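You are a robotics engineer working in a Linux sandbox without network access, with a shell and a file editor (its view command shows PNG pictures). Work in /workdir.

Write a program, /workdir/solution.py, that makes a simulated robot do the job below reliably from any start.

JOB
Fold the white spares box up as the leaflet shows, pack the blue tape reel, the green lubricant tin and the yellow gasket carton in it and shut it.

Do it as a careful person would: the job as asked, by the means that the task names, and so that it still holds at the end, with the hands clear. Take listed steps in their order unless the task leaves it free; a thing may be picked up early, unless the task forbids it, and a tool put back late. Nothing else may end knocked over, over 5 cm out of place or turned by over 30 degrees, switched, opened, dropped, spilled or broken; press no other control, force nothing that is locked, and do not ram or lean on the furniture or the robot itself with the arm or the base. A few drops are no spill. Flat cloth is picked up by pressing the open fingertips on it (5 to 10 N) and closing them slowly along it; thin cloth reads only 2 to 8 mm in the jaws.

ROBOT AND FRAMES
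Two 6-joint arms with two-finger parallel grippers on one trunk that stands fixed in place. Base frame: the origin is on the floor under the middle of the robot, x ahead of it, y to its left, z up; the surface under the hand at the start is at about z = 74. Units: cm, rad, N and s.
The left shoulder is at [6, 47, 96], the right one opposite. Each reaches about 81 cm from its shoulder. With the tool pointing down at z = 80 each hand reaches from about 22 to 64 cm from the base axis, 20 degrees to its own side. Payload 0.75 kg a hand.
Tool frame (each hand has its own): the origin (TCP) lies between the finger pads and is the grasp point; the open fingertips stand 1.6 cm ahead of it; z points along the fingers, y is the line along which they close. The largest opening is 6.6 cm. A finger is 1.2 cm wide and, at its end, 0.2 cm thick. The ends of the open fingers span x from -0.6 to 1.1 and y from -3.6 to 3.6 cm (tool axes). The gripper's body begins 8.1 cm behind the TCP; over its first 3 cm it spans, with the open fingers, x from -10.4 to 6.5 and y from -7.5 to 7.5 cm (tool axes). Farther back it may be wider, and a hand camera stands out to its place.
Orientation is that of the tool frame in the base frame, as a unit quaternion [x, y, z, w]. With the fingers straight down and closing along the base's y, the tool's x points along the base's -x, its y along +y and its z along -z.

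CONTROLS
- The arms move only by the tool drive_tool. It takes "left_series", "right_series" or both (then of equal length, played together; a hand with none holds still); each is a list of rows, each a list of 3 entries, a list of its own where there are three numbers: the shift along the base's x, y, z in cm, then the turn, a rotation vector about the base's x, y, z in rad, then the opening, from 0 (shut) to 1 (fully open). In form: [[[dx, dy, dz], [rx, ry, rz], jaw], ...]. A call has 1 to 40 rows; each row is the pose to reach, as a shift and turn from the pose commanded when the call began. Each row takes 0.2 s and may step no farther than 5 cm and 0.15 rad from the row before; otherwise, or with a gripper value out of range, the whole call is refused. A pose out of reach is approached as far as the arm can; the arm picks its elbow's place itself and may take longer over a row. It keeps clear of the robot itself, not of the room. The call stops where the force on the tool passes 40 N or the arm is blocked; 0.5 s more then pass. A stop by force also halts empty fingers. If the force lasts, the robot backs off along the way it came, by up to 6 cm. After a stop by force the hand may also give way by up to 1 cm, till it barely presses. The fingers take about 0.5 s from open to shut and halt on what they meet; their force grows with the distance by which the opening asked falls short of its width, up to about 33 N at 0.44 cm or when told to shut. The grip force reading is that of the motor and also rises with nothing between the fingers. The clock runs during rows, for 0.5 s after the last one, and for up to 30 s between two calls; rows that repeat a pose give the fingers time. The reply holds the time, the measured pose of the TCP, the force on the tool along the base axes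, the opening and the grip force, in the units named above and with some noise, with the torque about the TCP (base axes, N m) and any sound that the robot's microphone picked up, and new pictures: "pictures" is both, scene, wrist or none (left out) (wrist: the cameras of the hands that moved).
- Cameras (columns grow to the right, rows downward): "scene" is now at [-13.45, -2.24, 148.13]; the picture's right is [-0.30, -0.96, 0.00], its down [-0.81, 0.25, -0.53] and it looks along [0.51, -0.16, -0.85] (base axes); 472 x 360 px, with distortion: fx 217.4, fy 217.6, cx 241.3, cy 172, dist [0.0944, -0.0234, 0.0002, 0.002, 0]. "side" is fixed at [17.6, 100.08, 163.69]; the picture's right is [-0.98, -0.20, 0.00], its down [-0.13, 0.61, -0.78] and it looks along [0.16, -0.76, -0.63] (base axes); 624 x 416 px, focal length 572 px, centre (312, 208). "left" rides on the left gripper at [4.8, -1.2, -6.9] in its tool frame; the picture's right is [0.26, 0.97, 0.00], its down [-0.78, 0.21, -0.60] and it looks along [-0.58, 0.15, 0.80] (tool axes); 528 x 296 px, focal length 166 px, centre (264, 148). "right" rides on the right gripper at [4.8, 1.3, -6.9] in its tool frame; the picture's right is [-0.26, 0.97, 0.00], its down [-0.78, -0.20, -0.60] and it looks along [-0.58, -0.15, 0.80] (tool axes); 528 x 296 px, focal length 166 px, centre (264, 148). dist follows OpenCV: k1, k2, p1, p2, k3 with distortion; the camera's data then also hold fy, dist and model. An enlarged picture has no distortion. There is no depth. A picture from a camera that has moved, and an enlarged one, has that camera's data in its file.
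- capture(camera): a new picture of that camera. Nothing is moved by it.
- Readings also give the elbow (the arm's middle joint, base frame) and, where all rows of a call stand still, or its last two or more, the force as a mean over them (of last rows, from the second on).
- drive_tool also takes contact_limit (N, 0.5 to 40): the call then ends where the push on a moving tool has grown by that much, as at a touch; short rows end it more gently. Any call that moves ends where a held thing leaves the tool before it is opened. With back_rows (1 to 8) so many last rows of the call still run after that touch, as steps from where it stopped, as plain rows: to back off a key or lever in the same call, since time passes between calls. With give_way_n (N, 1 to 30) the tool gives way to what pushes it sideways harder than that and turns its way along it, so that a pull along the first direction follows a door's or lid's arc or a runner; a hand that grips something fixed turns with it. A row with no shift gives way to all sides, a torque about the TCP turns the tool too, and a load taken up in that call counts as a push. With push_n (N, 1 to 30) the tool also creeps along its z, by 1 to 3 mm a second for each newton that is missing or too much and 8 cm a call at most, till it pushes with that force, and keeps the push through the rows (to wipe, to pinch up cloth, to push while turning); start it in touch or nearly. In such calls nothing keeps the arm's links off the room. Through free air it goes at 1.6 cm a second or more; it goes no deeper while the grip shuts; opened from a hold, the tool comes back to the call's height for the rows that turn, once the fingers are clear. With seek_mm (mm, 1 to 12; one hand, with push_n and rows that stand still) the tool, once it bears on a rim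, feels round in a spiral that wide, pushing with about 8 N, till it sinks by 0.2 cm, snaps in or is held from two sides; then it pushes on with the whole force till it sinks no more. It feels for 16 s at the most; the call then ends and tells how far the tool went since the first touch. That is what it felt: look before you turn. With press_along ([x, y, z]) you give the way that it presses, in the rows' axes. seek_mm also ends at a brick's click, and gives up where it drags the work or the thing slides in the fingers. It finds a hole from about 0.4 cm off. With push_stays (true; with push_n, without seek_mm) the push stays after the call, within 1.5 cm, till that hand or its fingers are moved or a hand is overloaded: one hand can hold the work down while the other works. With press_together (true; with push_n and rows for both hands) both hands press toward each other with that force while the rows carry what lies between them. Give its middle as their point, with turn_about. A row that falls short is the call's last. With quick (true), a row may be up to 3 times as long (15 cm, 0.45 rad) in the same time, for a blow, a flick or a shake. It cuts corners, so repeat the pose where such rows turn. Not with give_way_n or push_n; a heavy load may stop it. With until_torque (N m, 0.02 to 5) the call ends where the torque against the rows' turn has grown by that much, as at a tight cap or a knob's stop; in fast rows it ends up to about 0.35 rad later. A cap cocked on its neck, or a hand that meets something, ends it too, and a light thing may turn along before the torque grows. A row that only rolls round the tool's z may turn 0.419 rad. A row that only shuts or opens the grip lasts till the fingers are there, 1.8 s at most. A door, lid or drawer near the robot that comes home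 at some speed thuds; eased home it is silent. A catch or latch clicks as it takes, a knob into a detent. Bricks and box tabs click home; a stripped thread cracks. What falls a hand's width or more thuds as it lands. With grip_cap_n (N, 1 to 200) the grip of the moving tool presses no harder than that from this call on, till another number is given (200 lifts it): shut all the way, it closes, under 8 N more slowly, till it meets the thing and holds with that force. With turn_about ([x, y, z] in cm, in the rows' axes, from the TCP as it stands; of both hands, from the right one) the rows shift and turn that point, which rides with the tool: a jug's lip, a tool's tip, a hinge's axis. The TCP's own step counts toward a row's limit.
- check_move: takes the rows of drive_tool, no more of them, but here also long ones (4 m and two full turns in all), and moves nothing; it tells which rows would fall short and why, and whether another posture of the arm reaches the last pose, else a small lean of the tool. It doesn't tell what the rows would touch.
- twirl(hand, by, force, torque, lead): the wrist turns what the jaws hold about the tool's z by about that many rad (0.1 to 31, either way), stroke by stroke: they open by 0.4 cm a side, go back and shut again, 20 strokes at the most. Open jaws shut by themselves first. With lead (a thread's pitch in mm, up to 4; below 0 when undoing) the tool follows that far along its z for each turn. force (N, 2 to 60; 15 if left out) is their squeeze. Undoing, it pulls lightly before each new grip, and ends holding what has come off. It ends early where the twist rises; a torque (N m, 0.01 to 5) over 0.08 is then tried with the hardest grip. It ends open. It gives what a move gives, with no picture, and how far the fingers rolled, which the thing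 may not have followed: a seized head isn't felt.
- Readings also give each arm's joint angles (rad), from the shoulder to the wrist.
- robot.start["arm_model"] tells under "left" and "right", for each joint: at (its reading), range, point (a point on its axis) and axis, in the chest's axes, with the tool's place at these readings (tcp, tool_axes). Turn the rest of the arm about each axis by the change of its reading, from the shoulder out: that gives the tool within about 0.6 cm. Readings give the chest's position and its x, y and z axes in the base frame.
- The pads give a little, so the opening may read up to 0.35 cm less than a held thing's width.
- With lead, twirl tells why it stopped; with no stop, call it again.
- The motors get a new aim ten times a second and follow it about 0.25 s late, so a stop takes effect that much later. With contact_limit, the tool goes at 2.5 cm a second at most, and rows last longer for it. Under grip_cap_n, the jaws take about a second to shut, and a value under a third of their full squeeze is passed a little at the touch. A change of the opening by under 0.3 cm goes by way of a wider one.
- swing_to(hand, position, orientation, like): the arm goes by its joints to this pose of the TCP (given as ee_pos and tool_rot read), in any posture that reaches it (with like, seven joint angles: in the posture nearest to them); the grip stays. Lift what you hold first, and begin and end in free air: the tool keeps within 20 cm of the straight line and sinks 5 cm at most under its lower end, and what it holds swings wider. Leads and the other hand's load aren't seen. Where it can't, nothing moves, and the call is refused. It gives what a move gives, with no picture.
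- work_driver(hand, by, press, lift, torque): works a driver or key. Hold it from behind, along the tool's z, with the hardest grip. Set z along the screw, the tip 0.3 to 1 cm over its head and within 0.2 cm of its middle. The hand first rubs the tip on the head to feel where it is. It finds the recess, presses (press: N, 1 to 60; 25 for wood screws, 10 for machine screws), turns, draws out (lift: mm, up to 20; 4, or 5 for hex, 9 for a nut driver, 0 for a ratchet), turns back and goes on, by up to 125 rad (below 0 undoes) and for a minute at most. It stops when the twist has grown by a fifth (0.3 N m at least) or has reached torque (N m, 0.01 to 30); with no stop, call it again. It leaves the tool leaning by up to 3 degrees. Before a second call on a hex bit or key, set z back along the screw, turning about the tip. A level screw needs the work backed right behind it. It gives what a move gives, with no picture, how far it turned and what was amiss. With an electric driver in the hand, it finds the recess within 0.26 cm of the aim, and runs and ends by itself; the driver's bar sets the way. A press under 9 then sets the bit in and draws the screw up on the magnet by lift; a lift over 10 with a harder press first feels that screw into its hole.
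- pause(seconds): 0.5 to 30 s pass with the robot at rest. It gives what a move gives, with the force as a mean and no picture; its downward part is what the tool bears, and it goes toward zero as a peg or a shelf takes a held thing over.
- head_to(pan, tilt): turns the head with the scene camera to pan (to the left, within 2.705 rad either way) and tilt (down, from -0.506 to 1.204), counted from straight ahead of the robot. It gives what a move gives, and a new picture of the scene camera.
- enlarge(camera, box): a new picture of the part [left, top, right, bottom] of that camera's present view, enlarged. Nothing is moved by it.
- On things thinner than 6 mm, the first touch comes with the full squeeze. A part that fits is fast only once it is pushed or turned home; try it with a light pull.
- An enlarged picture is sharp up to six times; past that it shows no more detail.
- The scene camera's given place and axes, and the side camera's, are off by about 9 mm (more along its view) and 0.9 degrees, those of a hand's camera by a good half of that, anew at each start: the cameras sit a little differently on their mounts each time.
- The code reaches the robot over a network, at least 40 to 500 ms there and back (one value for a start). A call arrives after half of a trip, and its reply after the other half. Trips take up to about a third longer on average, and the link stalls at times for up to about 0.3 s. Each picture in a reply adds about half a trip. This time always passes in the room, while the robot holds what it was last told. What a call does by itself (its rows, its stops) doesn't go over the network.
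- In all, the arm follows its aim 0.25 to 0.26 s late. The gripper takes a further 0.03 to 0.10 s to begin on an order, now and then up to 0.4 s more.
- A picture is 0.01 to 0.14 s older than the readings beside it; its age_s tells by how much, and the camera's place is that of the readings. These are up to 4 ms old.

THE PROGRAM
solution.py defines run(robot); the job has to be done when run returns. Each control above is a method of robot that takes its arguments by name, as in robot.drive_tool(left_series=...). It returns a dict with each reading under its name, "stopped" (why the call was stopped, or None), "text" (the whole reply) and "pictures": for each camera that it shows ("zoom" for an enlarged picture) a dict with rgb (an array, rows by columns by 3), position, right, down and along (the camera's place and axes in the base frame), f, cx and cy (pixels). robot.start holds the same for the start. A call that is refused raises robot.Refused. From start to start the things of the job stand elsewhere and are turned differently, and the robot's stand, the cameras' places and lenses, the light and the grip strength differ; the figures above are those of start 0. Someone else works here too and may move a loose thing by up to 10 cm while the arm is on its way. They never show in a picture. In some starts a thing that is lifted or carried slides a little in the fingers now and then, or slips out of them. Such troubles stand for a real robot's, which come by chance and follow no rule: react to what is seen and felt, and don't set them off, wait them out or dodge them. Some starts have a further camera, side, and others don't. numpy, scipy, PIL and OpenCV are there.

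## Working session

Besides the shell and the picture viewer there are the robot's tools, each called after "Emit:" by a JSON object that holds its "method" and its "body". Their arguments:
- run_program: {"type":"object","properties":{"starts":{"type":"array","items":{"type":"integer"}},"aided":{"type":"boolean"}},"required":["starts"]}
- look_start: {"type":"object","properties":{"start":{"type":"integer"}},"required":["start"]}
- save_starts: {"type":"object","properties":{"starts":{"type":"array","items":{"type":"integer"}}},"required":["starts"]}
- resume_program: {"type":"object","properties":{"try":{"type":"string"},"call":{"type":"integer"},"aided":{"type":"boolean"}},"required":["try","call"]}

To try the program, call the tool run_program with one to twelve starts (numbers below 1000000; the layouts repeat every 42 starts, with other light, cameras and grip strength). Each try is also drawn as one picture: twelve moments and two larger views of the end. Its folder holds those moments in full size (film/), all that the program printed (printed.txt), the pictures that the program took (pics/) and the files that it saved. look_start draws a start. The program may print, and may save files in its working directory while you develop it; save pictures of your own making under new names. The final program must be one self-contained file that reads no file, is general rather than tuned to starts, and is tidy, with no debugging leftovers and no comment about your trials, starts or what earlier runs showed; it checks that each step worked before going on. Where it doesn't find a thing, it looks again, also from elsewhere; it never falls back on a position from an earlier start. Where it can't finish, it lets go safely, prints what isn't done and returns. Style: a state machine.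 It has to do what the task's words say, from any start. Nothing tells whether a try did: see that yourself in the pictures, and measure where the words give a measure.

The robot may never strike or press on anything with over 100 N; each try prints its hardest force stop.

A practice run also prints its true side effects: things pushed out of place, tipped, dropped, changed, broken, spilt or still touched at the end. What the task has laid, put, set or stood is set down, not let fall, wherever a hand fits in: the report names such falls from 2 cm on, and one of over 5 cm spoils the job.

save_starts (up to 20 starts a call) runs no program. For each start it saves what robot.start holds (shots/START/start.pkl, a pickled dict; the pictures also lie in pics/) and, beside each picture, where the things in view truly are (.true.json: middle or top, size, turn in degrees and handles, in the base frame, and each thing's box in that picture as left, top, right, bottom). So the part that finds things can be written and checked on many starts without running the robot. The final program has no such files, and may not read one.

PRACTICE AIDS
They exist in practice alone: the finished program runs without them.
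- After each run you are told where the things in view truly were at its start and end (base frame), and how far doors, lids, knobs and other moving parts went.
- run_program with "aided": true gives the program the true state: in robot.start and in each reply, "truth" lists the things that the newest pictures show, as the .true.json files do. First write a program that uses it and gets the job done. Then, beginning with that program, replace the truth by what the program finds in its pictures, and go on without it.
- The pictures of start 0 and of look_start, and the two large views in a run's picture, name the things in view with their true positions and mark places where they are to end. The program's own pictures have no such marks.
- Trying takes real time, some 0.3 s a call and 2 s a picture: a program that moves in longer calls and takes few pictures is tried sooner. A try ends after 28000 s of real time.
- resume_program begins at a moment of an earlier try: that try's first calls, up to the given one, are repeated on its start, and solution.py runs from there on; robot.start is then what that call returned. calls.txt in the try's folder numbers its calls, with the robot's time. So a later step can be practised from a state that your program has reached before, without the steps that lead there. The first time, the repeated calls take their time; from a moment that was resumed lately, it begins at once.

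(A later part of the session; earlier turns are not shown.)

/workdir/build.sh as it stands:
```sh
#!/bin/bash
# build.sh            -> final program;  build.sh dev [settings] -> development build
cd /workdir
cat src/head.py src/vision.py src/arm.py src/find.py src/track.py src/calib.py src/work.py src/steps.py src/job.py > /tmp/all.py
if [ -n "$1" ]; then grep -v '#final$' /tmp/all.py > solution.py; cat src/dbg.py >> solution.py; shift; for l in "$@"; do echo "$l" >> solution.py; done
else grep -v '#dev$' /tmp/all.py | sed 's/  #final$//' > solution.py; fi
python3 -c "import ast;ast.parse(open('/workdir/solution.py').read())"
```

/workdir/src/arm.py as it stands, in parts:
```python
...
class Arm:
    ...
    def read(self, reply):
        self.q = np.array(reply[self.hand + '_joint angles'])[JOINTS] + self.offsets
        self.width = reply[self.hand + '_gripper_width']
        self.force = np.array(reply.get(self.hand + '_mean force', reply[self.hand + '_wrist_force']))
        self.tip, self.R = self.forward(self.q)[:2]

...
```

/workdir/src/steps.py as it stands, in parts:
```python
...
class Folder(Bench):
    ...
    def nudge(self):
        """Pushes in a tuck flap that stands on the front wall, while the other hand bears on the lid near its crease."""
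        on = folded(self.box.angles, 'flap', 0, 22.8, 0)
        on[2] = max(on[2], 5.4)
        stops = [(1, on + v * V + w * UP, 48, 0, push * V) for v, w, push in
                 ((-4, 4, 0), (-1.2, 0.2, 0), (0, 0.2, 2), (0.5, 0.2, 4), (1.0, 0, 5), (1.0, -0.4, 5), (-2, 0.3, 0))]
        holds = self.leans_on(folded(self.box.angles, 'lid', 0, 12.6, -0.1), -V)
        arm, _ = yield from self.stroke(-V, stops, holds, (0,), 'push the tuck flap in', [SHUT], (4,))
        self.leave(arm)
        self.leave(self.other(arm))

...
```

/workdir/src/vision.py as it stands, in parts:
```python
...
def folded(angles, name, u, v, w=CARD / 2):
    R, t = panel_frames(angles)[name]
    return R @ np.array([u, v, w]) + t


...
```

```bash
cd /workdir; python3 - <<'E'
import re
p='src/steps.py'; s=open(p).read()
s=s.replace("""        on = folded(self.box.angles, 'flap', 0, 22.8, 0)
""","""        on = folded({**self.box.angles, 'flap': 86}, 'flap', 0, 22.8, 0)
""")
open(p,'w').write(s)
E
sed -n 1,480p src/steps.py
```

```text
# ---------------------------------------------------------------- the folds
PIN_FORCE, PINCH_FORCE, HOLD_FORCE, PRISE_FORCE = 24.0, 15.0, 20.0, 8.0
FEED = 0.22                      # the share of a crease's force that is pushed with before it is felt
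PINCHED = 1.6                    # the opening round the rolled front wall, at the most
UPRIGHT = 92                     # a side wall that is left at this angle stays about square
CREASE_STIFFNESS = 0.035        # N cm for each degree of spring and each cm of crease


def spring(angle, rest=0.0):
    """By how many degrees a crease springs back from this angle."""
    return float(np.clip(angle - rest, 0, 7.6 + 0.39 * angle))


class Flap:
    """A panel to fold: the middle of its crease, the way out from there, its length and width, and its parent's normal."""

    def __init__(self, name, crease, out, length, width, up=UP):
        self.name, self.out, self.length, self.width, self.up = name, out, length, width, up
        self.crease, self.along = np.array([*crease, CARD / 2][:3]), np.cross(up, out)

    def normal(self, angle):
        """The way in which its outer face is pushed to fold it."""
        return self.up * np.cos(np.radians(angle)) - self.out * np.sin(np.radians(angle))

    def face(self, angle, radius, offset=0.0, off=0.0):
        """A point of its outer face, or `off` that face."""
        return self.crease + offset * self.along + radius * self.normal(angle - 90) - (CARD / 2 + off) * self.normal(angle)

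    def angle_at(self, point, off=0.0):
        """The angle at which the point lies so far off its outer face."""
        x, y = (point - self.crease) @ self.out, (point - self.crease) @ self.up
        return (np.degrees(np.arctan2(y, x) + np.arcsin(min((CARD / 2 + off) / np.hypot(x, y), 1))) + 90) % 360 - 90

    def push(self, angle, rest, radius):
        return self.normal(angle) * spring(angle, rest) * CREASE_STIFFNESS * self.width / radius


SIDES = [Flap('sideL', (-9.15, 0), -U, 4.37, 11.1), Flap('sideR', (9.15, 0), U, 4.37, 11.1)]
WINGS = [Flap('wingL', (-8.7, 16.7), -U, 3.55, 9.5), Flap('wingR', (8.7, 16.7), U, 3.55, 9.5)]
FRONT = Flap('inner', (0, -10.86), -V, 4.06, 17.6)
CREASED, HALF_ROLLED, ROLLED = ({'front': wall, 'top': top, 'inner': inner} for wall, top, inner in ((22, 24, 13), (52, 55, 30), (89, 80, 99)))
SHUT = {'back': 87, 'lid': 92, 'flap': 86}
CREASING, CLOSING = 'crease the front wall', 'shut the lid'


def on_front(wall, top, inner, radius):
    """A point of the inner panel's outer face, with the front's three creases at these angles."""
    return folded({'front': wall, 'top': top, 'inner': inner}, 'inner', 0, -10.88 - radius, 0)


def pressing(slope, force):
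    return force * FRONT.normal(slope)


class Folder(Bench):
    """The folds. Each one first plans and yields its cost, so that it can be priced, and is carried out when it is run on."""

    def approach(self, arm, pose, width, back, near=0.9):
        """Brings the hand from afar to a pose, by way of the one `back`."""
        self.travel(arm, arm.posture(*self.pose(*back)), width)
        self.go(arm, (pose[0] + near * unit(back[0] - pose[0]), pose[1]), step=2)
        self.rig.settle(arm)
        if np.linalg.norm(arm.tip - arm.forward(arm.goal)[0]) > 0.9:
            raise Failed(f'the {arm.hand} hand does not get to its place')
        self.go(arm, pose)

    def lift(self, flap, offsets=(0, 2, -2)):
        """Bends a flap that lies flat up a little: one finger pins the card, the other grips the flap's edge and rises."""
        opening = min(flap.length + 2.5, OPENING)
        tilt, top = -np.degrees(0.39 / opening), 30
        options = []
        for offset in offsets:
            pin = flap.crease + offset * flap.along - (opening - flap.length - 0.6) * flap.out + CARD / 2 * UP
            for arm, side, sway in product((self.left, self.right), (1, -1), (0, 7, -7)):
                first, last = (finger_at(pin, straddle(flap.out, t, side, sway), -side, w) for t, w in ((tilt, opening), (top, opening - 1)))
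                options.append((0.1 * abs(offset) + 0.5 * abs(sway), arm, [raised(first, 6), first, last], (pin, side, sway)))
        cost, arm, poses, (pin, side, sway), _ = self.only(self.rank(options, self.box.outline()), 'lift the ' + flap.name)
        yield cost
        print('   lift', flap.name, arm.hand, round(cost, 1), pin, side, sway)  #dev
        self.outcomes = [{flap.name: 12}]
        self.attempts[flap.name] += 1

        def pivot(moves, asked, **options):
            return self.trace(arm, [finger_at(pin, straddle(flap.out, t, side, sway), -side, w) for t, w in moves], asked, **options)

        self.park(self.other(arm))
        self.approach(arm, poses[1], opening, poses[0])
        self.bear(arm, -PIN_FORCE * UP)
        self.log(arm)  #dev
        for _ in range(4):
            drop = (self.tip(arm, -side) - self.tip(arm, side))[2]
            if 0.28 < drop < 0.39:
                break
            tilt += np.clip((drop - 0.33) * 14, -2.5, 2.5)
            pivot([(tilt, opening)], opening)
        self.log(arm)  #dev
        self.rig.grip(arm, 0, hold=0, grip_cap_n=PINCH_FORCE)
        self.log(arm)  #dev
        pin[:2], arm.pushing = self.tip(arm, -side)[:2], -side
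        pivot([(t, arm.width) for t in np.linspace(tilt, 0, 10)], 0)
        self.log(arm)  #dev
        for tilt, less in ((8, 0), (19, 0), (top, 4)):
            arm.push = self.box.R @ ((less - PIN_FORCE) * UP)
            pivot([(tilt, arm.width - 0.05)], 0, step=0.6)
            self.log(arm); self.peek(flap.crease, 8)  #dev
            if arm.width < flap.length - 0.6:
                break
        self.rig.anchor(arm)
        pin[:2] = self.tip(arm, -side)[:2]
        pivot([(tilt, w) for w in np.linspace(arm.width, OPENING, 4)[1:]], np.linspace(arm.width, OPENING, 4)[1:], pushes=-4 * UP)
        self.leave(arm)

    def only(self, ranked, what):
        if not ranked:
            raise NoWay(f'no hand can reach to {what}')
        return ranked[0]

    def pair(self, options, width, holds_of, card, what, together=None):
        """The best way to work with one hand while the other one holds the card down on one of the places."""
        holds, solved, best = {}, {}, (self.too_dear,)
        for cost, arm, poses, choice, path in self.rank(options, card, 6):
            other, order = self.other(arm), poses[:together]
            if other not in holds:
                holds[other] = holds_of(other, card)
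            for number, (hold_cost, hold, opening, finger) in enumerate(holds[other]):
                if cost + hold_cost > best[0]:
                    break
                least = 2.0 - 0.5 * np.log(best[0] - cost - hold_cost)
                tight = next((i for i, pose in enumerate(order) if hand_gap(pose, width, hold[1], opening) < least), None)
                if tight is not None:
                    order.insert(0, order.pop(tight))
                    continue
                if (other, number) not in solved:
                    solved[other, number] = self.arm_cost(other, hold)
                more, postures = solved[other, number]
                if cost + hold_cost + more < best[0]:
                    gap = min(self.arm_gap(arm, q, width, postures[1], opening) for q in path[:together])
                    total = cost + hold_cost + more + np.exp((2.0 - gap) / 0.5)
                    if total < best[0]:
                        best = (total, arm, poses, choice, (hold, opening, finger), cost, hold_cost + more, gap)
        if len(best) == 1:
            raise NoWay(f'the two hands cannot reach to {what}')
        yield best[0]
        print('   pair', what, best[1].hand, np.round([best[0], *best[5:]], 1), np.round(best[3], 2), 'hold', best[4][0][1][0], best[4][0][1][1][:, 2], best[4][1])  #dev
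        return best[1:5]

    def holds_on(self, places):
        return lambda arm, card: self.holds(arm, places, card)

    def holds(self, arm, places, card):
        """The ways to set both fingertips down side by side around one of the places: (cost, poses, opening)."""
        options, standing = [], card[card[:, 2] > self.box.origin[2] + 0.9]
        for cost, place in places:
            reach = self.box.R.T @ unit((self.box.world(place) - arm.points[0]) * [1, 1, 0])
            for slant, swing, side in product((10, 22, 32, 42), np.linspace(-1.2, 1.2, 7), (1, -1)):
                toward = turn(UP * swing) @ reach
                pose = (place + 0.15 * UP, axes(lean(slant, toward), side * toward))
                for width in (5.0, 3.0, 1.0):
                    if block_gap(standing, self.pose(*pose), finger_blocks(width)) > 0.6:
                        options.append((cost + (slant / 45) ** 2 + 0.4 * (5 - width) + self.hand_cost([pose], card),
                                        [back_off(raised(pose, 3), 4), pose], width, 0))
                        break
        return sorted(options, key=lambda o: o[0])

    def hold(self, arm, poses, width, finger, against):
        """Presses the card onto the table, and a little against the way in which it will be pushed."""
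        self.approach(arm, poses[1], width, poses[0])
        self.bear(arm, -HOLD_FORCE * UP - against, finger)

    def sweep(self, arm, flap, end, R, radius, offset=0.0, finger=0, width=OPENING, stride=16):
        """Pushes a panel round its crease, each stride from where the fingertip has got to; returns the angle reached."""
        def off(angle):
            return 0.0 if finger else 0.55 * abs(flap.normal(angle) @ R[:, 0]) + 0.2 * abs(flap.normal(angle) @ R[:, 1])

        rest, arm.pushing, share = self.box.angles[flap.name], finger, FEED
        angle = flap.angle_at(self.tip(arm, finger))
        for _ in range(40):
            tip = self.tip(arm, finger)
            out = np.linalg.norm(np.cross(tip - flap.crease, flap.along))
            print(f'[{flap.angle_at(tip, off(angle)):.0f} r{out:.1f} {share:.1f}]', end='')  #dev
            if out > flap.length + 0.3:
                break
            gain, angle = flap.angle_at(tip, off(angle)) - angle, flap.angle_at(tip, off(angle))
            if angle > end - 3:
                self.rig.take(self.robot.pause(seconds=5))
                self.log(arm); self.peek(flap.crease)  #dev
                break
            share = np.clip(share + 0.006 * (0.8 * (aim - angle + gain) - gain), 0.1, 1.6) if _ else share
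            aim = angle + np.clip(0.6 * (end - angle), 5, stride)
            self.rig.anchor(arm)
            if self.trace(arm, [finger_at(flap.face(aim, radius, offset, off(aim)), R, finger, width)], width, share * flap.push(aim, rest, radius)):
                break
        self.rig.anchor(arm)
        back = [finger_at(flap.face(a, radius, offset, off(a)), R, finger, width) for a in np.linspace(angle, 0.5 * angle, 5)[1:]]
        if out < flap.length + 0.3:
            self.trace(arm, back, pushes=np.outer([0.5, 0.2, 0, 0], share * flap.push(angle, rest, radius)), step=1.5)
        return angle

    def prise(self, arm, flap, R, finger, offset):
        """Pushes a slanted fingertip against the edge of a flat flap and leads it up; tells whether the edge stayed on it."""
        def beside(height):
            return finger_at(np.r_[(edge + 1.2 * flap.out)[:2], height], R, finger)

        edge = flap.face(0, flap.length, offset)
        self.go(arm, beside(0.1))
        self.bear(arm, -6 * UP, finger)
        self.rig.anchor(arm)
        self.trace(arm, [finger_at(np.r_[edge[:2], self.tip(arm, finger)[2]], R, finger)], pushes=-3 * UP - PRISE_FORCE * flap.out, step=0.5)
        miss = self.tip(arm, finger) - edge
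        print(f'   prise in {miss @ flap.out:.1f} z{miss[2]:.1f}', end='')  #dev
        for angle in (6, 12, 18, 26):
            self.rig.anchor(arm)
            self.trace(arm, [finger_at(flap.face(angle, flap.length, offset) + miss, R, finger)],
                       pushes=PRISE_FORCE * flap.normal(angle + 90) + UP, step=0.5)
            stayed = np.linalg.norm(np.cross(self.tip(arm, finger) - miss - flap.crease, flap.along)) > flap.length - 0.7
            print(f' {angle}:{np.linalg.norm(np.cross(self.tip(arm, finger) - miss - flap.crease, flap.along)) - flap.length:.1f},{flap.angle_at(self.tip(arm, finger) - miss):.0f}', end='')  #dev
            if not stayed:
                break
        print()  #dev
        self.rig.anchor(arm)
        self.go(arm, beside(self.tip(arm, finger)[2] + 0.2), push=np.zeros(3))
        self.rig.settle(arm, 0.3, 2)
        return stayed

    def fold(self, flap, angle, places, width=OPENING, offsets=(0, 2, -2)):
        """Prises a flap off the table, scoops it up with one finger and pushes it over to this angle."""
        start, slant, radius = max(self.box.angles[flap.name], 8), 45, flap.length - 1.1

        def stroke(offset, side, swing):
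            R = straddle(flap.out, -slant, side, 0, swing)
            points = [flap.face(a, flap.length, offset) + 1.1 * R[:, 2] for a in np.linspace(min(start, 90 - slant), 90 - slant, 4)]
            points[0][2] = max(points[0][2], 0.3)
            entry = np.r_[(flap.face(min(start, 90 - slant), flap.length, offset) + flap.out)[:2], points[0][2]]
            return ([finger_at(p, R, side) for p in [entry + 5 * UP, entry] + points]
                    + [finger_at(flap.face(a, radius, offset), R, side, width) for a in (90, angle)])

        options = [(0.1 * abs(offset) + (swing / 20) ** 2, arm, [stroke(offset, side, swing)[i] for i in (0, 1, 5, 6, 7)], (offset, side, swing))
                   for offset, arm, side, swing in product(offsets, (self.left, self.right), (1, -1), (0, 15, -15, 30, -30))]
        card = np.vstack([self.box.outline(**{flap.name: a}) for a in (start, 90, angle)])
        arm, _, (offset, side, swing), hold = yield from self.pair(options, width, self.holds_on(places), card, 'fold the ' + flap.name)
        other, poses = self.other(arm), stroke(offset, side, swing)
        self.outcomes = [{flap.name: 0.6 * angle, **{ear: -38 for ear in HINGES if PANELS[ear][0] == flap.name}}]
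        self.attempts[flap.name] += 1
        self.park(arm)
        self.hold(other, *hold, -3 * flap.out)
        self.approach(arm, poses[1], OPENING, poses[0])
        if start < 11:
            any(self.prise(arm, flap, poses[0][1], side, offset) for _ in range(3))
            self.go(arm, poses[1])
        arm.pushing = side
        self.trace(arm, poses[2:6], pushes=FEED * np.array([flap.push(a, start, radius) for a in np.linspace(start, 90 - slant, 4)]))
        self.sweep(arm, flap, angle, poses[0][1], radius, offset, side, width)
        self.leave(arm)
        self.leave(other)

    def fold_side(self, flap):
        places = [(0.05 * (6 + u), flap.out * u + v * V + CARD * UP) for u in (-5, -2.5, 0) for v in (-3, 0, 3)]
        return self.fold(flap, 156, places)

    def fold_wing(self, flap):
        """Folds a wing flat onto the lid, which lies on the table."""
        places = [(0.1 * abs(d - 6), flap.crease - d * flap.out + a * flap.along + CARD / 2 * UP) for d in (5, 8, 11) for a in (-2, 1)]
        return self.fold(flap, 160, places, offsets=(0,))

    def fold_inner(self):
        return self.fold(FRONT, 45, [(0.1 * abs(u) + 0.3 * (v + 8), np.array([u, v, CARD])) for u in (0, 4, -4, 7, -7) for v in (-8, -6.6)])

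    def fold_tuck(self, angle=88):
        """Grips the tuck flap, with the lid in the air, and twists it round its crease; the lid is lowered meanwhile."""
        def grasp(back, flap, finger, sway):
            F, t = panel_frames({'back': back, 'lid': self.box.angles['lid'], 'flap': flap})['flap']
            z = F @ [np.sin(sway), -np.cos(sway), 0]
            return F @ [0, 22.1, CARD / 2] + t, np.c_[np.cross(finger * F[:, 2], z), finger * F[:, 2], z]

        def stroke(lowered, finger, sway, count):
            stops = np.linspace([back, start], [back - lowered, angle], count + 1)
            return [back_off(grasp(back, start, finger, sway), 5)] + [grasp(*stop, finger, sway) for stop in stops] + [grasp(back, 0.6 * angle, finger, sway)]

        back, start = self.box.angles['back'], self.box.angles['flap']
        options = [(4 * sway ** 2 + abs(lowered - 10) / 10, arm, stroke(lowered, finger, sway, 3), (lowered, finger, sway))
                   for arm, lowered, finger, sway in product((self.left, self.right), (0, 10, 20), (1, -1), (0, 0.25, -0.25))]
        cost, arm, _, choice, _ = self.only(self.rank(options, self.box.outline()), 'fold the tuck flap')
        yield cost
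        print('   tuck', arm.hand, round(cost, 1), choice)  #dev
        poses = stroke(*choice, 12)
        self.outcomes = [{'flap': 0.6 * angle, 'lid': 2}]
        self.park(self.other(arm))
        self.approach(arm, poses[1], 4.5, poses[0], near=3)
        self.rig.grip(arm, 0, grip_cap_n=200)
        for part in (poses[2:6], poses[6:10], poses[10:-1]):
            self.rig.anchor(arm)
            self.trace(arm, part)
            self.log(arm); self.peek((0, 10, 6))  #dev
        self.rig.take(self.robot.pause(seconds=4))
        self.rig.anchor(arm)
        self.go(arm, poses[-1], step=1.5)
        self.rig.grip(arm, 3.0)
        self.leave(arm)

    def press(self, place, force, what, outcomes):
        """Presses down on a place near the front wall with the shut fingertips."""
        options = [((slant / 20) ** 2 + 0.2 * abs(offset), arm, [raised(pose, 5), pose], None)
                   for arm, offset, slant, side in product((self.left, self.right), (0, 3, -3), (0, 12, -12, 24, -24), (1, -1))
                   for pose in [(place + offset * U, straddle(U, slant, side))]]
        cost, arm, poses, _, _ = self.only(self.rank(options, self.box.outline()), what)
        yield cost
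        self.outcomes = outcomes
        self.park(self.other(arm))
        self.approach(arm, poses[1], 0, poses[0])
        for share in (0.4, 0.7, 1.0):
            self.rig.anchor(arm)
            self.bear(arm, -share * force * UP, hold=2)
            self.log(arm); self.peek(place, 12)  #dev
        self.leave(arm)

    def seat(self):
        """Presses the top of the rolled front wall down, so that its tabs go into their slots."""
        return self.press(np.array([0, -5.5, 4.8]), 24, 'press the front wall home', [HALF_ROLLED])

    def fold_ear(self, name, angle=166):
        """Grips an ear of a standing side from above and twists it round its crease."""
        su, sv = (1 if name[-1] == 'R' else -1), (1 if name[-2] == 'B' else -1)
        side, start = PANELS[name][0], self.box.angles[name]

        def grasp(wall, ear, finger, tilt):
            F, t = panel_frames({side: wall, name: ear})[name]
            z = F @ [-su * np.cos(tilt), np.sin(tilt), 0]
            return F @ [su * 11.5, sv * (9.45 - 0.25 * sv), CARD / 2] + t, np.c_[np.cross(finger * F[:, 2], z), finger * F[:, 2], z]

        def stroke(wall, finger, tilt, count):
            first = grasp(self.box.angles[side], start, finger, tilt)
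            return ([back_off(first, 5), first] + [grasp(wall, a, finger, tilt) for a in np.linspace(start, angle, count + 1)[1:]]
                    + [grasp(UPRIGHT, angle / 2, finger, tilt)])

        options = [(4 * tilt ** 2 + abs(wall - 88) / 8, arm, stroke(wall, finger, tilt, 4), (wall, finger, tilt))
                   for arm, wall, finger, tilt in product((self.left, self.right), (76, 82, 88), (1, -1), (0, 0.25, -0.25))]
        places = [(0.03 * (6 + su * u), np.array([u, v, CARD])) for u in (-su * 5, -su * 2.5, 0) for v in (-3, 0, 3)]
        arm, _, choice, hold = yield from self.pair(options, 2.5, self.holds_on(places), self.box.outline(), 'fold the ' + name)
        other, poses = self.other(arm), stroke(*choice, 12)
        self.outcomes = [{name: 86, side: 87}]
        self.park(arm)
        self.hold(other, *hold, 0 * U)
        self.approach(arm, poses[1], 2.5, poses[0], near=3)
        self.rig.grip(arm, 0, grip_cap_n=200)
        for part in (poses[2:6], poses[6:10], poses[10:-1]):
            self.rig.anchor(arm)
            self.trace(arm, part)
        self.rig.take(self.robot.pause(seconds=4))
        self.peek()  #dev
        self.rig.anchor(arm)
        self.trace(arm, poses[-3:8:-1] + poses[-1:], step=1.5)
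        self.bear(arm, -3 * UP)
        self.rig.grip(arm, 2.0)
        self.leave(arm)
        self.leave(other)

    def stroke(self, out, stops, holds, offsets, what, outcomes, keys, sways=(0, 8, -8, 16, -16), last=None, **angles):
        """Leads one hand through stops in the plane across a crease, while the other one holds the card.

        A stop is (finger, its place, slant, opening, push), and may add how far short of it, along the push, the finger may stay."""
        def pose(stop, offset, side, sway):
            finger, place, slant, width = stop[:4]
            return finger_at(place + offset * np.cross(UP, out), straddle(out, -slant, side, sway), finger * side, width)

        options = [(0.1 * abs(offset) + (sway / 15) ** 2, arm, [pose(stops[i], offset, side, sway) for i in (0, 1, *keys, -1)], (offset, side, sway))
                   for offset, arm, side, sway in product(offsets, (self.left, self.right), (1, -1), sways)]
        arm, poses, choice, hold = yield from self.pair(options, stops[keys[-1]][3], holds, self.box.outline(**angles), what, -1)
        other, side = self.other(arm), choice[1]
        self.outcomes = outcomes
        self.attempts[what] += 1
        self.park(arm)
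        self.hold(other, *hold, -3 * out)
        was = self.tip(other, hold[2])
        self.approach(arm, poses[1], stops[1][3], poses[0])
        self.rig.grip(arm, stops[1][3], grip_cap_n=200)
        for stop in stops[2:last]:
            self.box.origin[:2] += (self.box.R @ (self.tip(other, hold[2]) - was))[:2]
            self.rig.anchor(arm)
            arm.pushing = stop[0] * side
            if self.trace(arm, [pose(stop, *choice)], stop[3], stop[4]):
                raise Failed(f'it took too much force to {what}')
            print(np.array(stop[1][1:]).round(1), self.tip(arm, -side)[1:].round(1), self.tip(arm, side)[1:].round(1), (self.box.R.T @ arm.force).round(), end=''); self.peek((0, -6, 3), 12)  #dev
            if any((stop[1] - self.tip(arm, arm.pushing)) @ unit(stop[4]) > short for short in stop[5:]):
                raise Failed(f'something was in the way to {what}')
        return arm, lambda stop: pose(stop, *choice)

    def crease_front(self):
        """Scoops the front wall up against a finger of the holding hand and bends its inner panel over."""
        def holds(arm, card):
            options = []
            for u, tilt, side, sway in product((0, 1.2, -1.2), (30, 36, 42), (1, -1), (0, 10, -10, 20, -20)):
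                pose = finger_at(np.array([u, -5.25, CARD + 0.1]), straddle(-V, tilt, side, sway), -side, 2.8)
                options.append((0.1 * abs(tilt - 36) + (sway / 15) ** 2 + self.hand_cost([pose], card), [back_off(raised(pose, 3), 4), pose], 2.8, -side))
            return sorted(options, key=lambda o: o[0])

        edge = folded(self.box.angles, 'inner', 0, -14.92, 0)
        low = edge * [1, 1, 0] + max(0.45, edge[2] - 1.2) * UP
        farther = 0.3 + 0.3 * (self.attempts[CREASING] % 3)
        stops = [(1, place, 45, OPENING, 0 * V) for place in (low - V + 6 * UP, low - V, low + 0.8 * V)]
        stops += [(1, low + 0.9 * V, 45, OPENING, V, 0.75)]
        stops += [(1, on_front(wall, top, 20, radius + farther * (wall > 40)), 45, width, pressing(wall + top + 20, force))
                  for wall, top, radius, width, force in ((5, 5, 2.7, OPENING, 1), (20, 10, 1.8, OPENING, 2), (42, 12, 1.0, 4.8, 3), (45, 30, 1.1, 4.8, 5),
                                                          (45, 50, 1.3, 4.8, 5), (45, 68, 1.6, 4.8, 5))]
        stops += [(1, on_front(30, 25, 15, 2.7), 45, OPENING, 0 * V)]
        arm, _ = yield from self.stroke(-V, stops, holds, (4, -4, 5.5, -5.5), CREASING, [CREASED], (6, 9))
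        self.leave(arm)
        self.leave(self.other(arm))

    def roll(self):
        """Pushes the front wall up, rolls its inner panel over the ears and pinches the two together."""
        def on_wall(angle, radius):
            return folded({'front': angle}, 'front', 0, -5.91 - radius, 0)

        wall = self.box.angles['front']
        low = on_wall(wall, 3.4) * [1, 1, 0] + max(0.4, on_wall(wall, 3.4)[2] - 0.5) * UP
        entry = low - 3 * V
        stops = [(1, place, 45, OPENING, 0 * V) for place in (entry + 6 * UP - 3 * V, entry, low)]
        stops += [(1, on_wall(angle, 3.3), 45, OPENING, pressing(angle, 2)) for angle in (max(wall, 35), 60, 84)]
        if self.box.angles['top'] + self.box.angles['inner'] > 76:      # half rolled: the inner panel now lies between the fingers
            stops.append((1, on_wall(78, 2.6), 47, 5.6, pressing(78, 2)))
        else:
            top, inner = np.clip([self.box.angles['top'], self.box.angles['inner']], (15, 5), (38, 26))
            stops += [(1, on_wall(45, 3.0), 45, OPENING, 0 * V), (1, np.array([0, -17.5, 3.5]), 45, OPENING, 0 * V),
                      (-1, on_front(30, top, inner, 3.0) - 1.2 * V, 50, 3.0, 0 * V)]
            for wall, more, width, force in ((42, 0, 3.0, 1), (55, 2, 3.6, 2), (66, 6, 4.2, 3), (74, 13, 4.4, 3)):
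                stops.append((-1, on_front(wall, top + more, inner + more, 3.1), 50, width, pressing(wall + top + inner + 2 * more, force)))
        for angles, height, on, down in (((77, 54, 36), 2.6, 0.5, 3), ((78, 72, 40), 2.4, 0, 4), ((84, 88, 42), 2.2, 0, 4), ((87, 95, 48), 1.8, 0.5, 5)):
            place = on_front(*angles, 3.1)
            span = place - on_wall(angles[0], height)
            stops.append((-1, place, max(10, np.degrees(np.arctan2(span[2], span[1]))), np.linalg.norm(span), np.array([0, on, -down]), 0.85))
        stops += [(-1, np.array([0, v, w]), slant, width, -down * UP) for v, w, slant, width, down in
                  ((-3.4, 1.45, 0, 2.65, 3), (-3.5, 1.25, -18, 3.5, 3), (-5.1, 1.6, -18, 1.9, 6))]
        places = [(0.6 * v + 0.3 * abs(u + 3), np.array([u, v, CARD])) for u in (-3, -1.5, 0) for v in (1, 2.2, 3.4)]
        arm, pose = yield from self.stroke(-V, stops, self.holds_on(places), (-3,), 'roll the front wall', [HALF_ROLLED, ROLLED], (5, -4, -7),
                                           (0, -6, 6), -3)
        self.rig.anchor(arm)
        self.rig.follow(arm, [arm.goal], push=np.zeros(3))
        self.leave(self.other(arm), 10)
        self.park(self.other(arm))
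        self.rig.anchor(arm)
        self.trace(arm, [pose(stops[-3])], *stops[-3][3:], hold=1)
        self.log(arm)  #dev
        self.latch(arm, pose, stops[-2])
        self.rig.anchor(arm)
        self.rig.follow(arm, [arm.goal], push=np.zeros(3), width=OPENING, hold=2)
        self.leave(arm)

    def latch(self, arm, pose, stop):
        """Pinches the inner panel to the wall, bears down and eases the grip till the tabs drop into their slots.

        The steeper the pinch, the more it lifts the tabs: off the floor if they stick there, but over the slots if it is too steep."""
        finger, place, slant, width, push = stop
        for steeper in (-12 * (self.attempts['pinch'] % 2), 9):
            self.rig.anchor(arm)
            self.trace(arm, [pose((finger, place, slant - steeper, width))], width, push, hold=1)
            self.rig.settle(arm, 0.15, 1)
            self.log(arm)  #dev
            self.bear(arm, -6 * UP)
            self.rig.grip(arm, 0, hold=12, grip_cap_n=200)
            self.log(arm)  #dev
            self.rig.anchor(arm)
            if arm.width > PINCHED:
                low = arm.goal
                self.rig.follow(arm, [lifted(low, 1)], push=np.zeros(3), hold=8)
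                self.rig.follow(arm, [low])
                self.log(arm, 'lifted')  #dev
            if arm.width < PINCHED:
                self.attempts['pinch'] += 1
                break
        self.rig.anchor(arm)
        self.bear(arm, -15 * UP, hold=2)
        self.log(arm)  #dev
        clicks = self.rig.clicks
        for force in (14, 9, 6):
            self.rig.grip(arm, 0, hold=3, grip_cap_n=force)
            self.log(arm)  #dev
            if self.rig.clicks > clicks or min(self.tip(arm, side)[2] for side in (1, -1)) < 0.7:
                break
```

```bash
cd /workdir; cp -r src /tmp/src_104; ./build.sh dev "VISION=True" "$(cat src/exp_force.py)"; tail -30 solution.py
```

```text
    return b,state if len(R)==2 else R[2]
_run=run
def run(robot):
    try: _run(robot)
    except Halt: pass
    except Exception:
        print(traceback.format_exc()); builtins.print('CRASH',traceback.format_exc()[-300:])
VISION=True
def _peek2(s,at=(0,0,2),rad=17):
    if s.state=='close': s.see(at,rad,'side' if 'side' in s.cams else 'scene')
Dev.peek=_peek2
_turn=Dev.turn
def _t(s,state): s.state=state; _turn(s,state)
Dev.turn=_t
_tog=Dev.together
def _tog2(s,*m):
    if s.attempts[CLOSING]==1 and int(s.robot.start['left_ee_pos'][0]*100)%3==0:
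        s.attempts['tog']+=1
        if s.attempts['tog']==3:
            print('FORCED jam'); r=m[0][0]; l=m[1][0]
            for w in (6.4,5.7): s.rig.anchor(r); s.go(r,(np.array([0,-5.35,w]),None)); s.peek((0,0,3),14)
            s.rig.anchor(l); s.go(l,(s.tip(l)-1.0*UP,None),push=-6*UP); s.peek((0,0,3),14)
            raise Failed('FORCED')
    return _tog(s,*m)
Dev.together=_tog2
_latch=Dev.latch
def _latch2(s,arm,pose,stop):
    if s.attempts['roll the front wall']==1 and int(s.robot.start['left_ee_pos'][1]*100)%3==0: print('FORCED steep'); stop=(stop[0],stop[1],-32,*stop[3:])
    return _latch(s,arm,pose,stop)
Dev.latch=_latch2
```

Emit:
{"method": "run_program", "body": {"starts": [65,69,73,76,44,45,46,51,53,58,8,5], "aided": true}}

```text
start 65: the program ran to its end; ended at 1948 s after 969 calls; force stops 0; side effects: none; picture: runs/096_start65/film.png
truly, at the start (base frame, cm): white spares box middle [44.7, 30.0, 74.1], turned -61.0 degrees; blue tape reel middle [47.7, 9.7, 74.8], turned 6.0 degrees; white spares box inside top [44.9, 30.1, 74.3], turned -61.0 degrees; green lubricant tin middle [43.4, -3.1, 74.9], turned 106.0 degrees; yellow gasket carton middle [58.8, 12.7, 74.9], turned 0.0 degrees; black diffuser middle [32.3, -14.2, 75.2], turned -90.0 degrees; black diffuser middle [41.1, -14.2, 75.2], turned -90.0 degrees; white spares box left front ear middle [32.0, 35.8, 74.1], turned to -0.0 degrees (shut 90.0, open 0.0); white spares box left side middle [39.2, 39.9, 74.1], turned to 0.0 degrees (shut 90.0, open 0.0); white spares box right front ear middle [43.0, 16.1, 74.1], turned to -0.0 degrees (shut 90.0, open 0.0); white spares box front wall middle [37.7, 26.0, 74.1], turned to -0.0 degrees (shut 90.0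, open 0.0); white spares box wall top middle [35.5, 24.8, 74.1], turned to -0.0 degrees (shut 90.0, open 0.0); cream impeller middle [32.3, -23.0, 75.0], turned -90.0 degrees; white spares box inner wall middle [33.4, 23.6, 74.1], turned to 0.0 degrees (shut 90.0, open 0.0); white spares box left back ear middle [46.2, 43.7, 74.1], turned to 0.0 degrees (shut 90.0, open 0.0); black diffuser middle [49.9, -14.2, 75.2], turned -90.0 degrees
truly, at the end (base frame, cm): white spares box middle [35.0, 3.9, 74.1], turned -7.0 degrees; blue tape reel middle [30.6, 4.9, 75.1], turned -86.0 degrees; white spares box inside top [35.0, 4.1, 74.3], turned -7.0 degrees; green lubricant tin middle [34.7, 7.4, 75.1], turned -163.0 degrees; yellow gasket carton middle [39.3, 3.4, 75.2], turned -8.0 degrees; cream impeller middle [32.3, -23.0, 75.0], turned -90.0 degrees; cream impeller middle [41.1, -23.0, 75.0], turned -73.0 degrees; clamp bridge middle [30.3, 55.0, 74.7], turned 0.0 degrees; clamp bridge middle [35.8, 55.0, 74.7], turned 0.0 degrees; black thumb knob middle [42.8, 51.8, 74.9], turned -90.0 degrees; black diffuser middle [32.3, -14.2, 75.2], turned -90.0 degrees; blue valve cap middle [50.0, 51.8, 75.7], turned -90.0 degrees; black diffuser middle [41.1, -14.2, 75.2], turned -90.0 degrees; cream impeller middle [49.9, -23.0, 75.0], turned -56.0 degrees; black thumb knob middle [42.8, 58.2, 74.9], turned -90.0 degrees; blue valve cap middle [50.0, 58.2, 75.7], turned -90.0 degrees
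truly, parts that move: white spares box left front ear turns from 90 (shut) to 0 (open) degrees: -0 at the start, -76.4 to 155.8 on the way, 89.5 at the end; white spares box left side turns from 90 (shut) to 0 (open) degrees: 0 at the start, 0 to 160 on the way, 90.2 at the end; white spares box right front ear turns from 90 (shut) to 0 (open) degrees: -0 at the start, -74.6 to 158.7 on the way, 89.5 at the end; white spares box front wall turns from 90 (shut) to 0 (open) degrees: -0 at the start, -0.2 to 90.7 on the way, 89.3 at the end; white spares box wall top turns from 90 (shut) to 0 (open) degrees: -0 at the start, -0 to 98.2 on the way, 83.6 at the end; white spares box inner wall turns from 90 (shut) to 0 (open) degrees: 0 at the start, -0.5 to 110.1 on the way, 95.4 at the end; white spares box left back ear turns from 90 (shut) to 0 (open) degrees: 0 at the start, -76.3 to 153.9 on the way, 89.4 at the end; white spares box right side turns from 90 (shut) to 0 (open) degrees: 0 at the start, 0 to 159.5 on the way, 90.2 at the end
done real 1433 survey1 clear6 sides5 ears7 crease8 front3 back3 wings5 tuck3 pack5 close2

start 69: the program ran to its end; ended at 1828 s after 948 calls; force stops 0; side effects: none; picture: runs/096_start69/film.png
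truly, at the start (base frame, cm): white spares box middle [40.9, 14.9, 74.1], turned -26.0 degrees; blue tape reel middle [30.8, -3.2, 74.8], turned -117.0 degrees; white spares box inside top [41.0, 15.0, 74.3], turned -26.0 degrees; green lubricant tin middle [54.1, -9.8, 74.9], turned 158.0 degrees; yellow gasket carton middle [45.2, -10.3, 74.9], turned -156.0 degrees; white spares box left side middle [30.7, 19.8, 74.1], turned to 0.0 degrees (shut 90.0, open 0.0); white spares box left front ear middle [27.2, 12.3, 74.1], turned to -0.0 degrees (shut 90.0, open 0.0); black diffuser middle [32.3, -24.2, 75.2], turned -90.0 degrees; white spares box left back ear middle [34.2, 27.0, 74.1], turned to 0.0 degrees (shut 90.0, open 0.0); white spares box front wall middle [37.5, 7.6, 74.1], turned to -0.0 degrees (shut 90.0, open 0.0); white spares box wall top middle [36.4, 5.4, 74.1], turned to -0.0 degrees (shut 90.0, open 0.0); white spares box inner wall middle [35.3, 3.2, 74.1], turned to 0.0 degrees (shut 90.0, open 0.0); black diffuser middle [41.1, -24.2, 75.2], turned -90.0 degrees; white spares box back wall middle [44.4, 22.2, 74.1], turned to -0.0 degrees (shut 90.0, open 0.0); white spares box left lid wing middle [38.6, 33.7, 74.1], turned to 0.0 degrees (shut 90.0, open 0.0); cream impeller middle [32.3, -33.0, 75.0], turned -90.0 degrees
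truly, at the end (base frame, cm): white spares box middle [34.8, 0.8, 74.1], turned -7.0 degrees; blue tape reel middle [29.8, 1.5, 75.1], turned 142.0 degrees; white spares box inside top [34.8, 0.9, 74.3], turned -7.0 degrees; green lubricant tin middle [34.6, 3.9, 75.1], turned 93.0 degrees; yellow gasket carton middle [39.0, -0.5, 75.2], turned 174.0 degrees; cream impeller middle [32.3, -33.0, 75.0], turned -90.0 degrees; clamp bridge middle [30.3, 45.0, 74.7], turned 0.0 degrees; clamp bridge middle [35.8, 45.0, 74.7], turned 0.0 degrees; black diffuser middle [32.3, -24.2, 75.2], turned -90.0 degrees; cream impeller middle [41.1, -33.0, 75.0], turned -73.0 degrees; black thumb knob middle [42.8, 41.8, 74.9], turned -90.0 degrees; black diffuser middle [41.1, -24.2, 75.2], turned -90.0 degrees; black thumb knob middle [42.8, 48.2, 74.9], turned -90.0 degrees; blue valve cap middle [50.0, 41.8, 75.7], turned -90.0 degrees; blue valve cap middle [50.0, 48.2, 75.7], turned -90.0 degrees; cream impeller middle [49.9, -33.0, 75.0], turned -56.0 degrees
truly, parts that move: white spares box left side turns from 90 (shut) to 0 (open) degrees: 0 at the start, -0.1 to 160.1 on the way, 90 at the end; white spares box left front ear turns from 90 (shut) to 0 (open) degrees: -0 at the start, -76.6 to 153.1 on the way, 89.5 at the end; white spares box left back ear turns from 90 (shut) to 0 (open) degrees: 0 at the start, -76.6 to 152.9 on the way, 89.3 at the end; white spares box front wall turns from 90 (shut) to 0 (open) degrees: -0 at the start, -0.3 to 90.7 on the way, 89.3 at the end; white spares box wall top turns from 90 (shut) to 0 (open) degrees: -0 at the start, -0.1 to 98.1 on the way, 83.1 at the end; white spares box inner wall turns from 90 (shut) to 0 (open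) degrees: 0 at the start, 0 to 110.1 on the way, 95.9 at the end; white spares box back wall turns from 90 (shut) to 0 (open) degrees: -0 at the start, -0.1 to 90.7 on the way, 87.1 at the end; white spares box left lid wing turns from 90 (shut) to 0 (open) degrees: 0 at the start, -0.2 to 164.2 on the way, 94.4 at the end
done real 1317 survey1 clear4 sides9 ears6 crease4 front2 back3 wings6 tuck3 pack4 close2

start 73: the program ran to its end; ended at 1988 s after 972 calls; force stops 0; side effects: none; picture: runs/096_start73/film.png
truly, at the start (base frame, cm): white spares box middle [33.6, -0.5, 74.1], turned -74.0 degrees; blue tape reel middle [49.9, -18.2, 74.8], turned -95.0 degrees; white spares box inside top [33.7, -0.5, 74.3], turned -74.0 degrees; green lubricant tin middle [34.8, -20.5, 74.9], turned -124.0 degrees; yellow gasket carton middle [58.3, -18.8, 74.9], turned 120.0 degrees; black diffuser middle [36.1, -34.2, 75.2], turned -90.0 degrees; black diffuser middle [44.9, -34.2, 75.2], turned -90.0 degrees; black diffuser middle [27.3, -34.2, 75.2], turned -90.0 degrees; white spares box front wall middle [25.8, -2.8, 74.1], turned to -0.0 degrees (shut 90.0, open 0.0); white spares box wall top middle [23.4, -3.5, 74.1], turned to -0.0 degrees (shut 90.0, open 0.0); white spares box inner wall middle [21.1, -4.2, 74.1], turned to -0.0 degrees (shut 90.0, open 0.0); white spares box left front ear middle [22.4, 8.0, 74.1], turned to -0.0 degrees (shut 90.0, open 0.0); white spares box left side middle [30.4, 10.3, 74.1], turned to 0.0 degrees (shut 90.0, open 0.0); cream impeller middle [36.1, -43.0, 75.0], turned -73.0 degrees; black diffuser middle [53.7, -34.2, 75.2], turned -90.0 degrees; cream impeller middle [44.9, -43.0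, 75.0], turned -56.0 degrees
truly, at the end (base frame, cm): white spares box middle [33.9, 1.8, 74.1], turned -7.0 degrees; blue tape reel middle [28.8, 2.4, 75.1], turned -95.0 degrees; white spares box inside top [33.9, 2.0, 74.3], turned -7.0 degrees; green lubricant tin middle [33.9, 4.9, 75.1], turned -133.0 degrees; yellow gasket carton middle [38.6, 1.3, 75.2], turned 171.0 degrees; black diffuser middle [36.1, -34.2, 75.2], turned -90.0 degrees; black diffuser middle [27.3, -34.2, 75.2], turned -90.0 degrees; clamp bridge middle [30.7, 36.7, 74.7], turned 0.0 degrees; clamp bridge middle [25.1, 36.7, 74.7], turned 1.0 degrees; black thumb knob middle [37.8, 38.2, 74.9], turned -90.0 degrees; black thumb knob middle [37.8, 31.8, 74.9], turned -90.0 degrees; cream impeller middle [36.1, -43.0, 75.0], turned -73.0 degrees; cream impeller middle [27.3, -43.0, 75.0], turned -90.0 degrees; black diffuser middle [44.9, -34.2, 75.2], turned -90.0 degrees; blue valve cap middle [45.0, 38.2, 75.7], turned -90.0 degrees; blue valve cap middle [45.0, 31.8, 75.7], turned -90.0 degrees
truly, parts that move: white spares box front wall turns from 90 (shut) to 0 (open) degrees: -0 at the start, -0.3 to 90.6 on the way, 89.3 at the end; white spares box wall top turns from 90 (shut) to 0 (open) degrees: -0 at the start, -0 to 97.8 on the way, 83.5 at the end; white spares box inner wall turns from 90 (shut) to 0 (open) degrees: -0 at the start, -0.7 to 110.7 on the way, 95.5 at the end; white spares box left front ear turns from 90 (shut) to 0 (open) degrees: -0 at the start, -71.8 to 159.9 on the way, 89.5 at the end; white spares box left side turns from 90 (shut) to 0 (open) degrees: 0 at the start, 0 to 158.6 on the way, 89.3 at the end; white spares box left back ear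 turns from 90 (shut) to 0 (open) degrees: 0 at the start, -71.8 to 157.8 on the way, 89.3 at the end; white spares box left lid wing turns from 90 (shut) to 0 (open) degrees: 0 at the start, 0 to 161.5 on the way, 92.9 at the end; white spares box back wall turns from 90 (shut) to 0 (open) degrees: -0 at the start, -0.6 to 90.6 on the way, 87.1 at the end
done real 1434 survey1 clear1 sides5 ears6 crease6 front2 back3 wings11 tuck3 pack5 close2

start 76: the program ran to its end; ended at 2647 s after 1282 calls; force stops 1, the hardest at 40 N; side effects: none; picture: runs/096_start76/film.png
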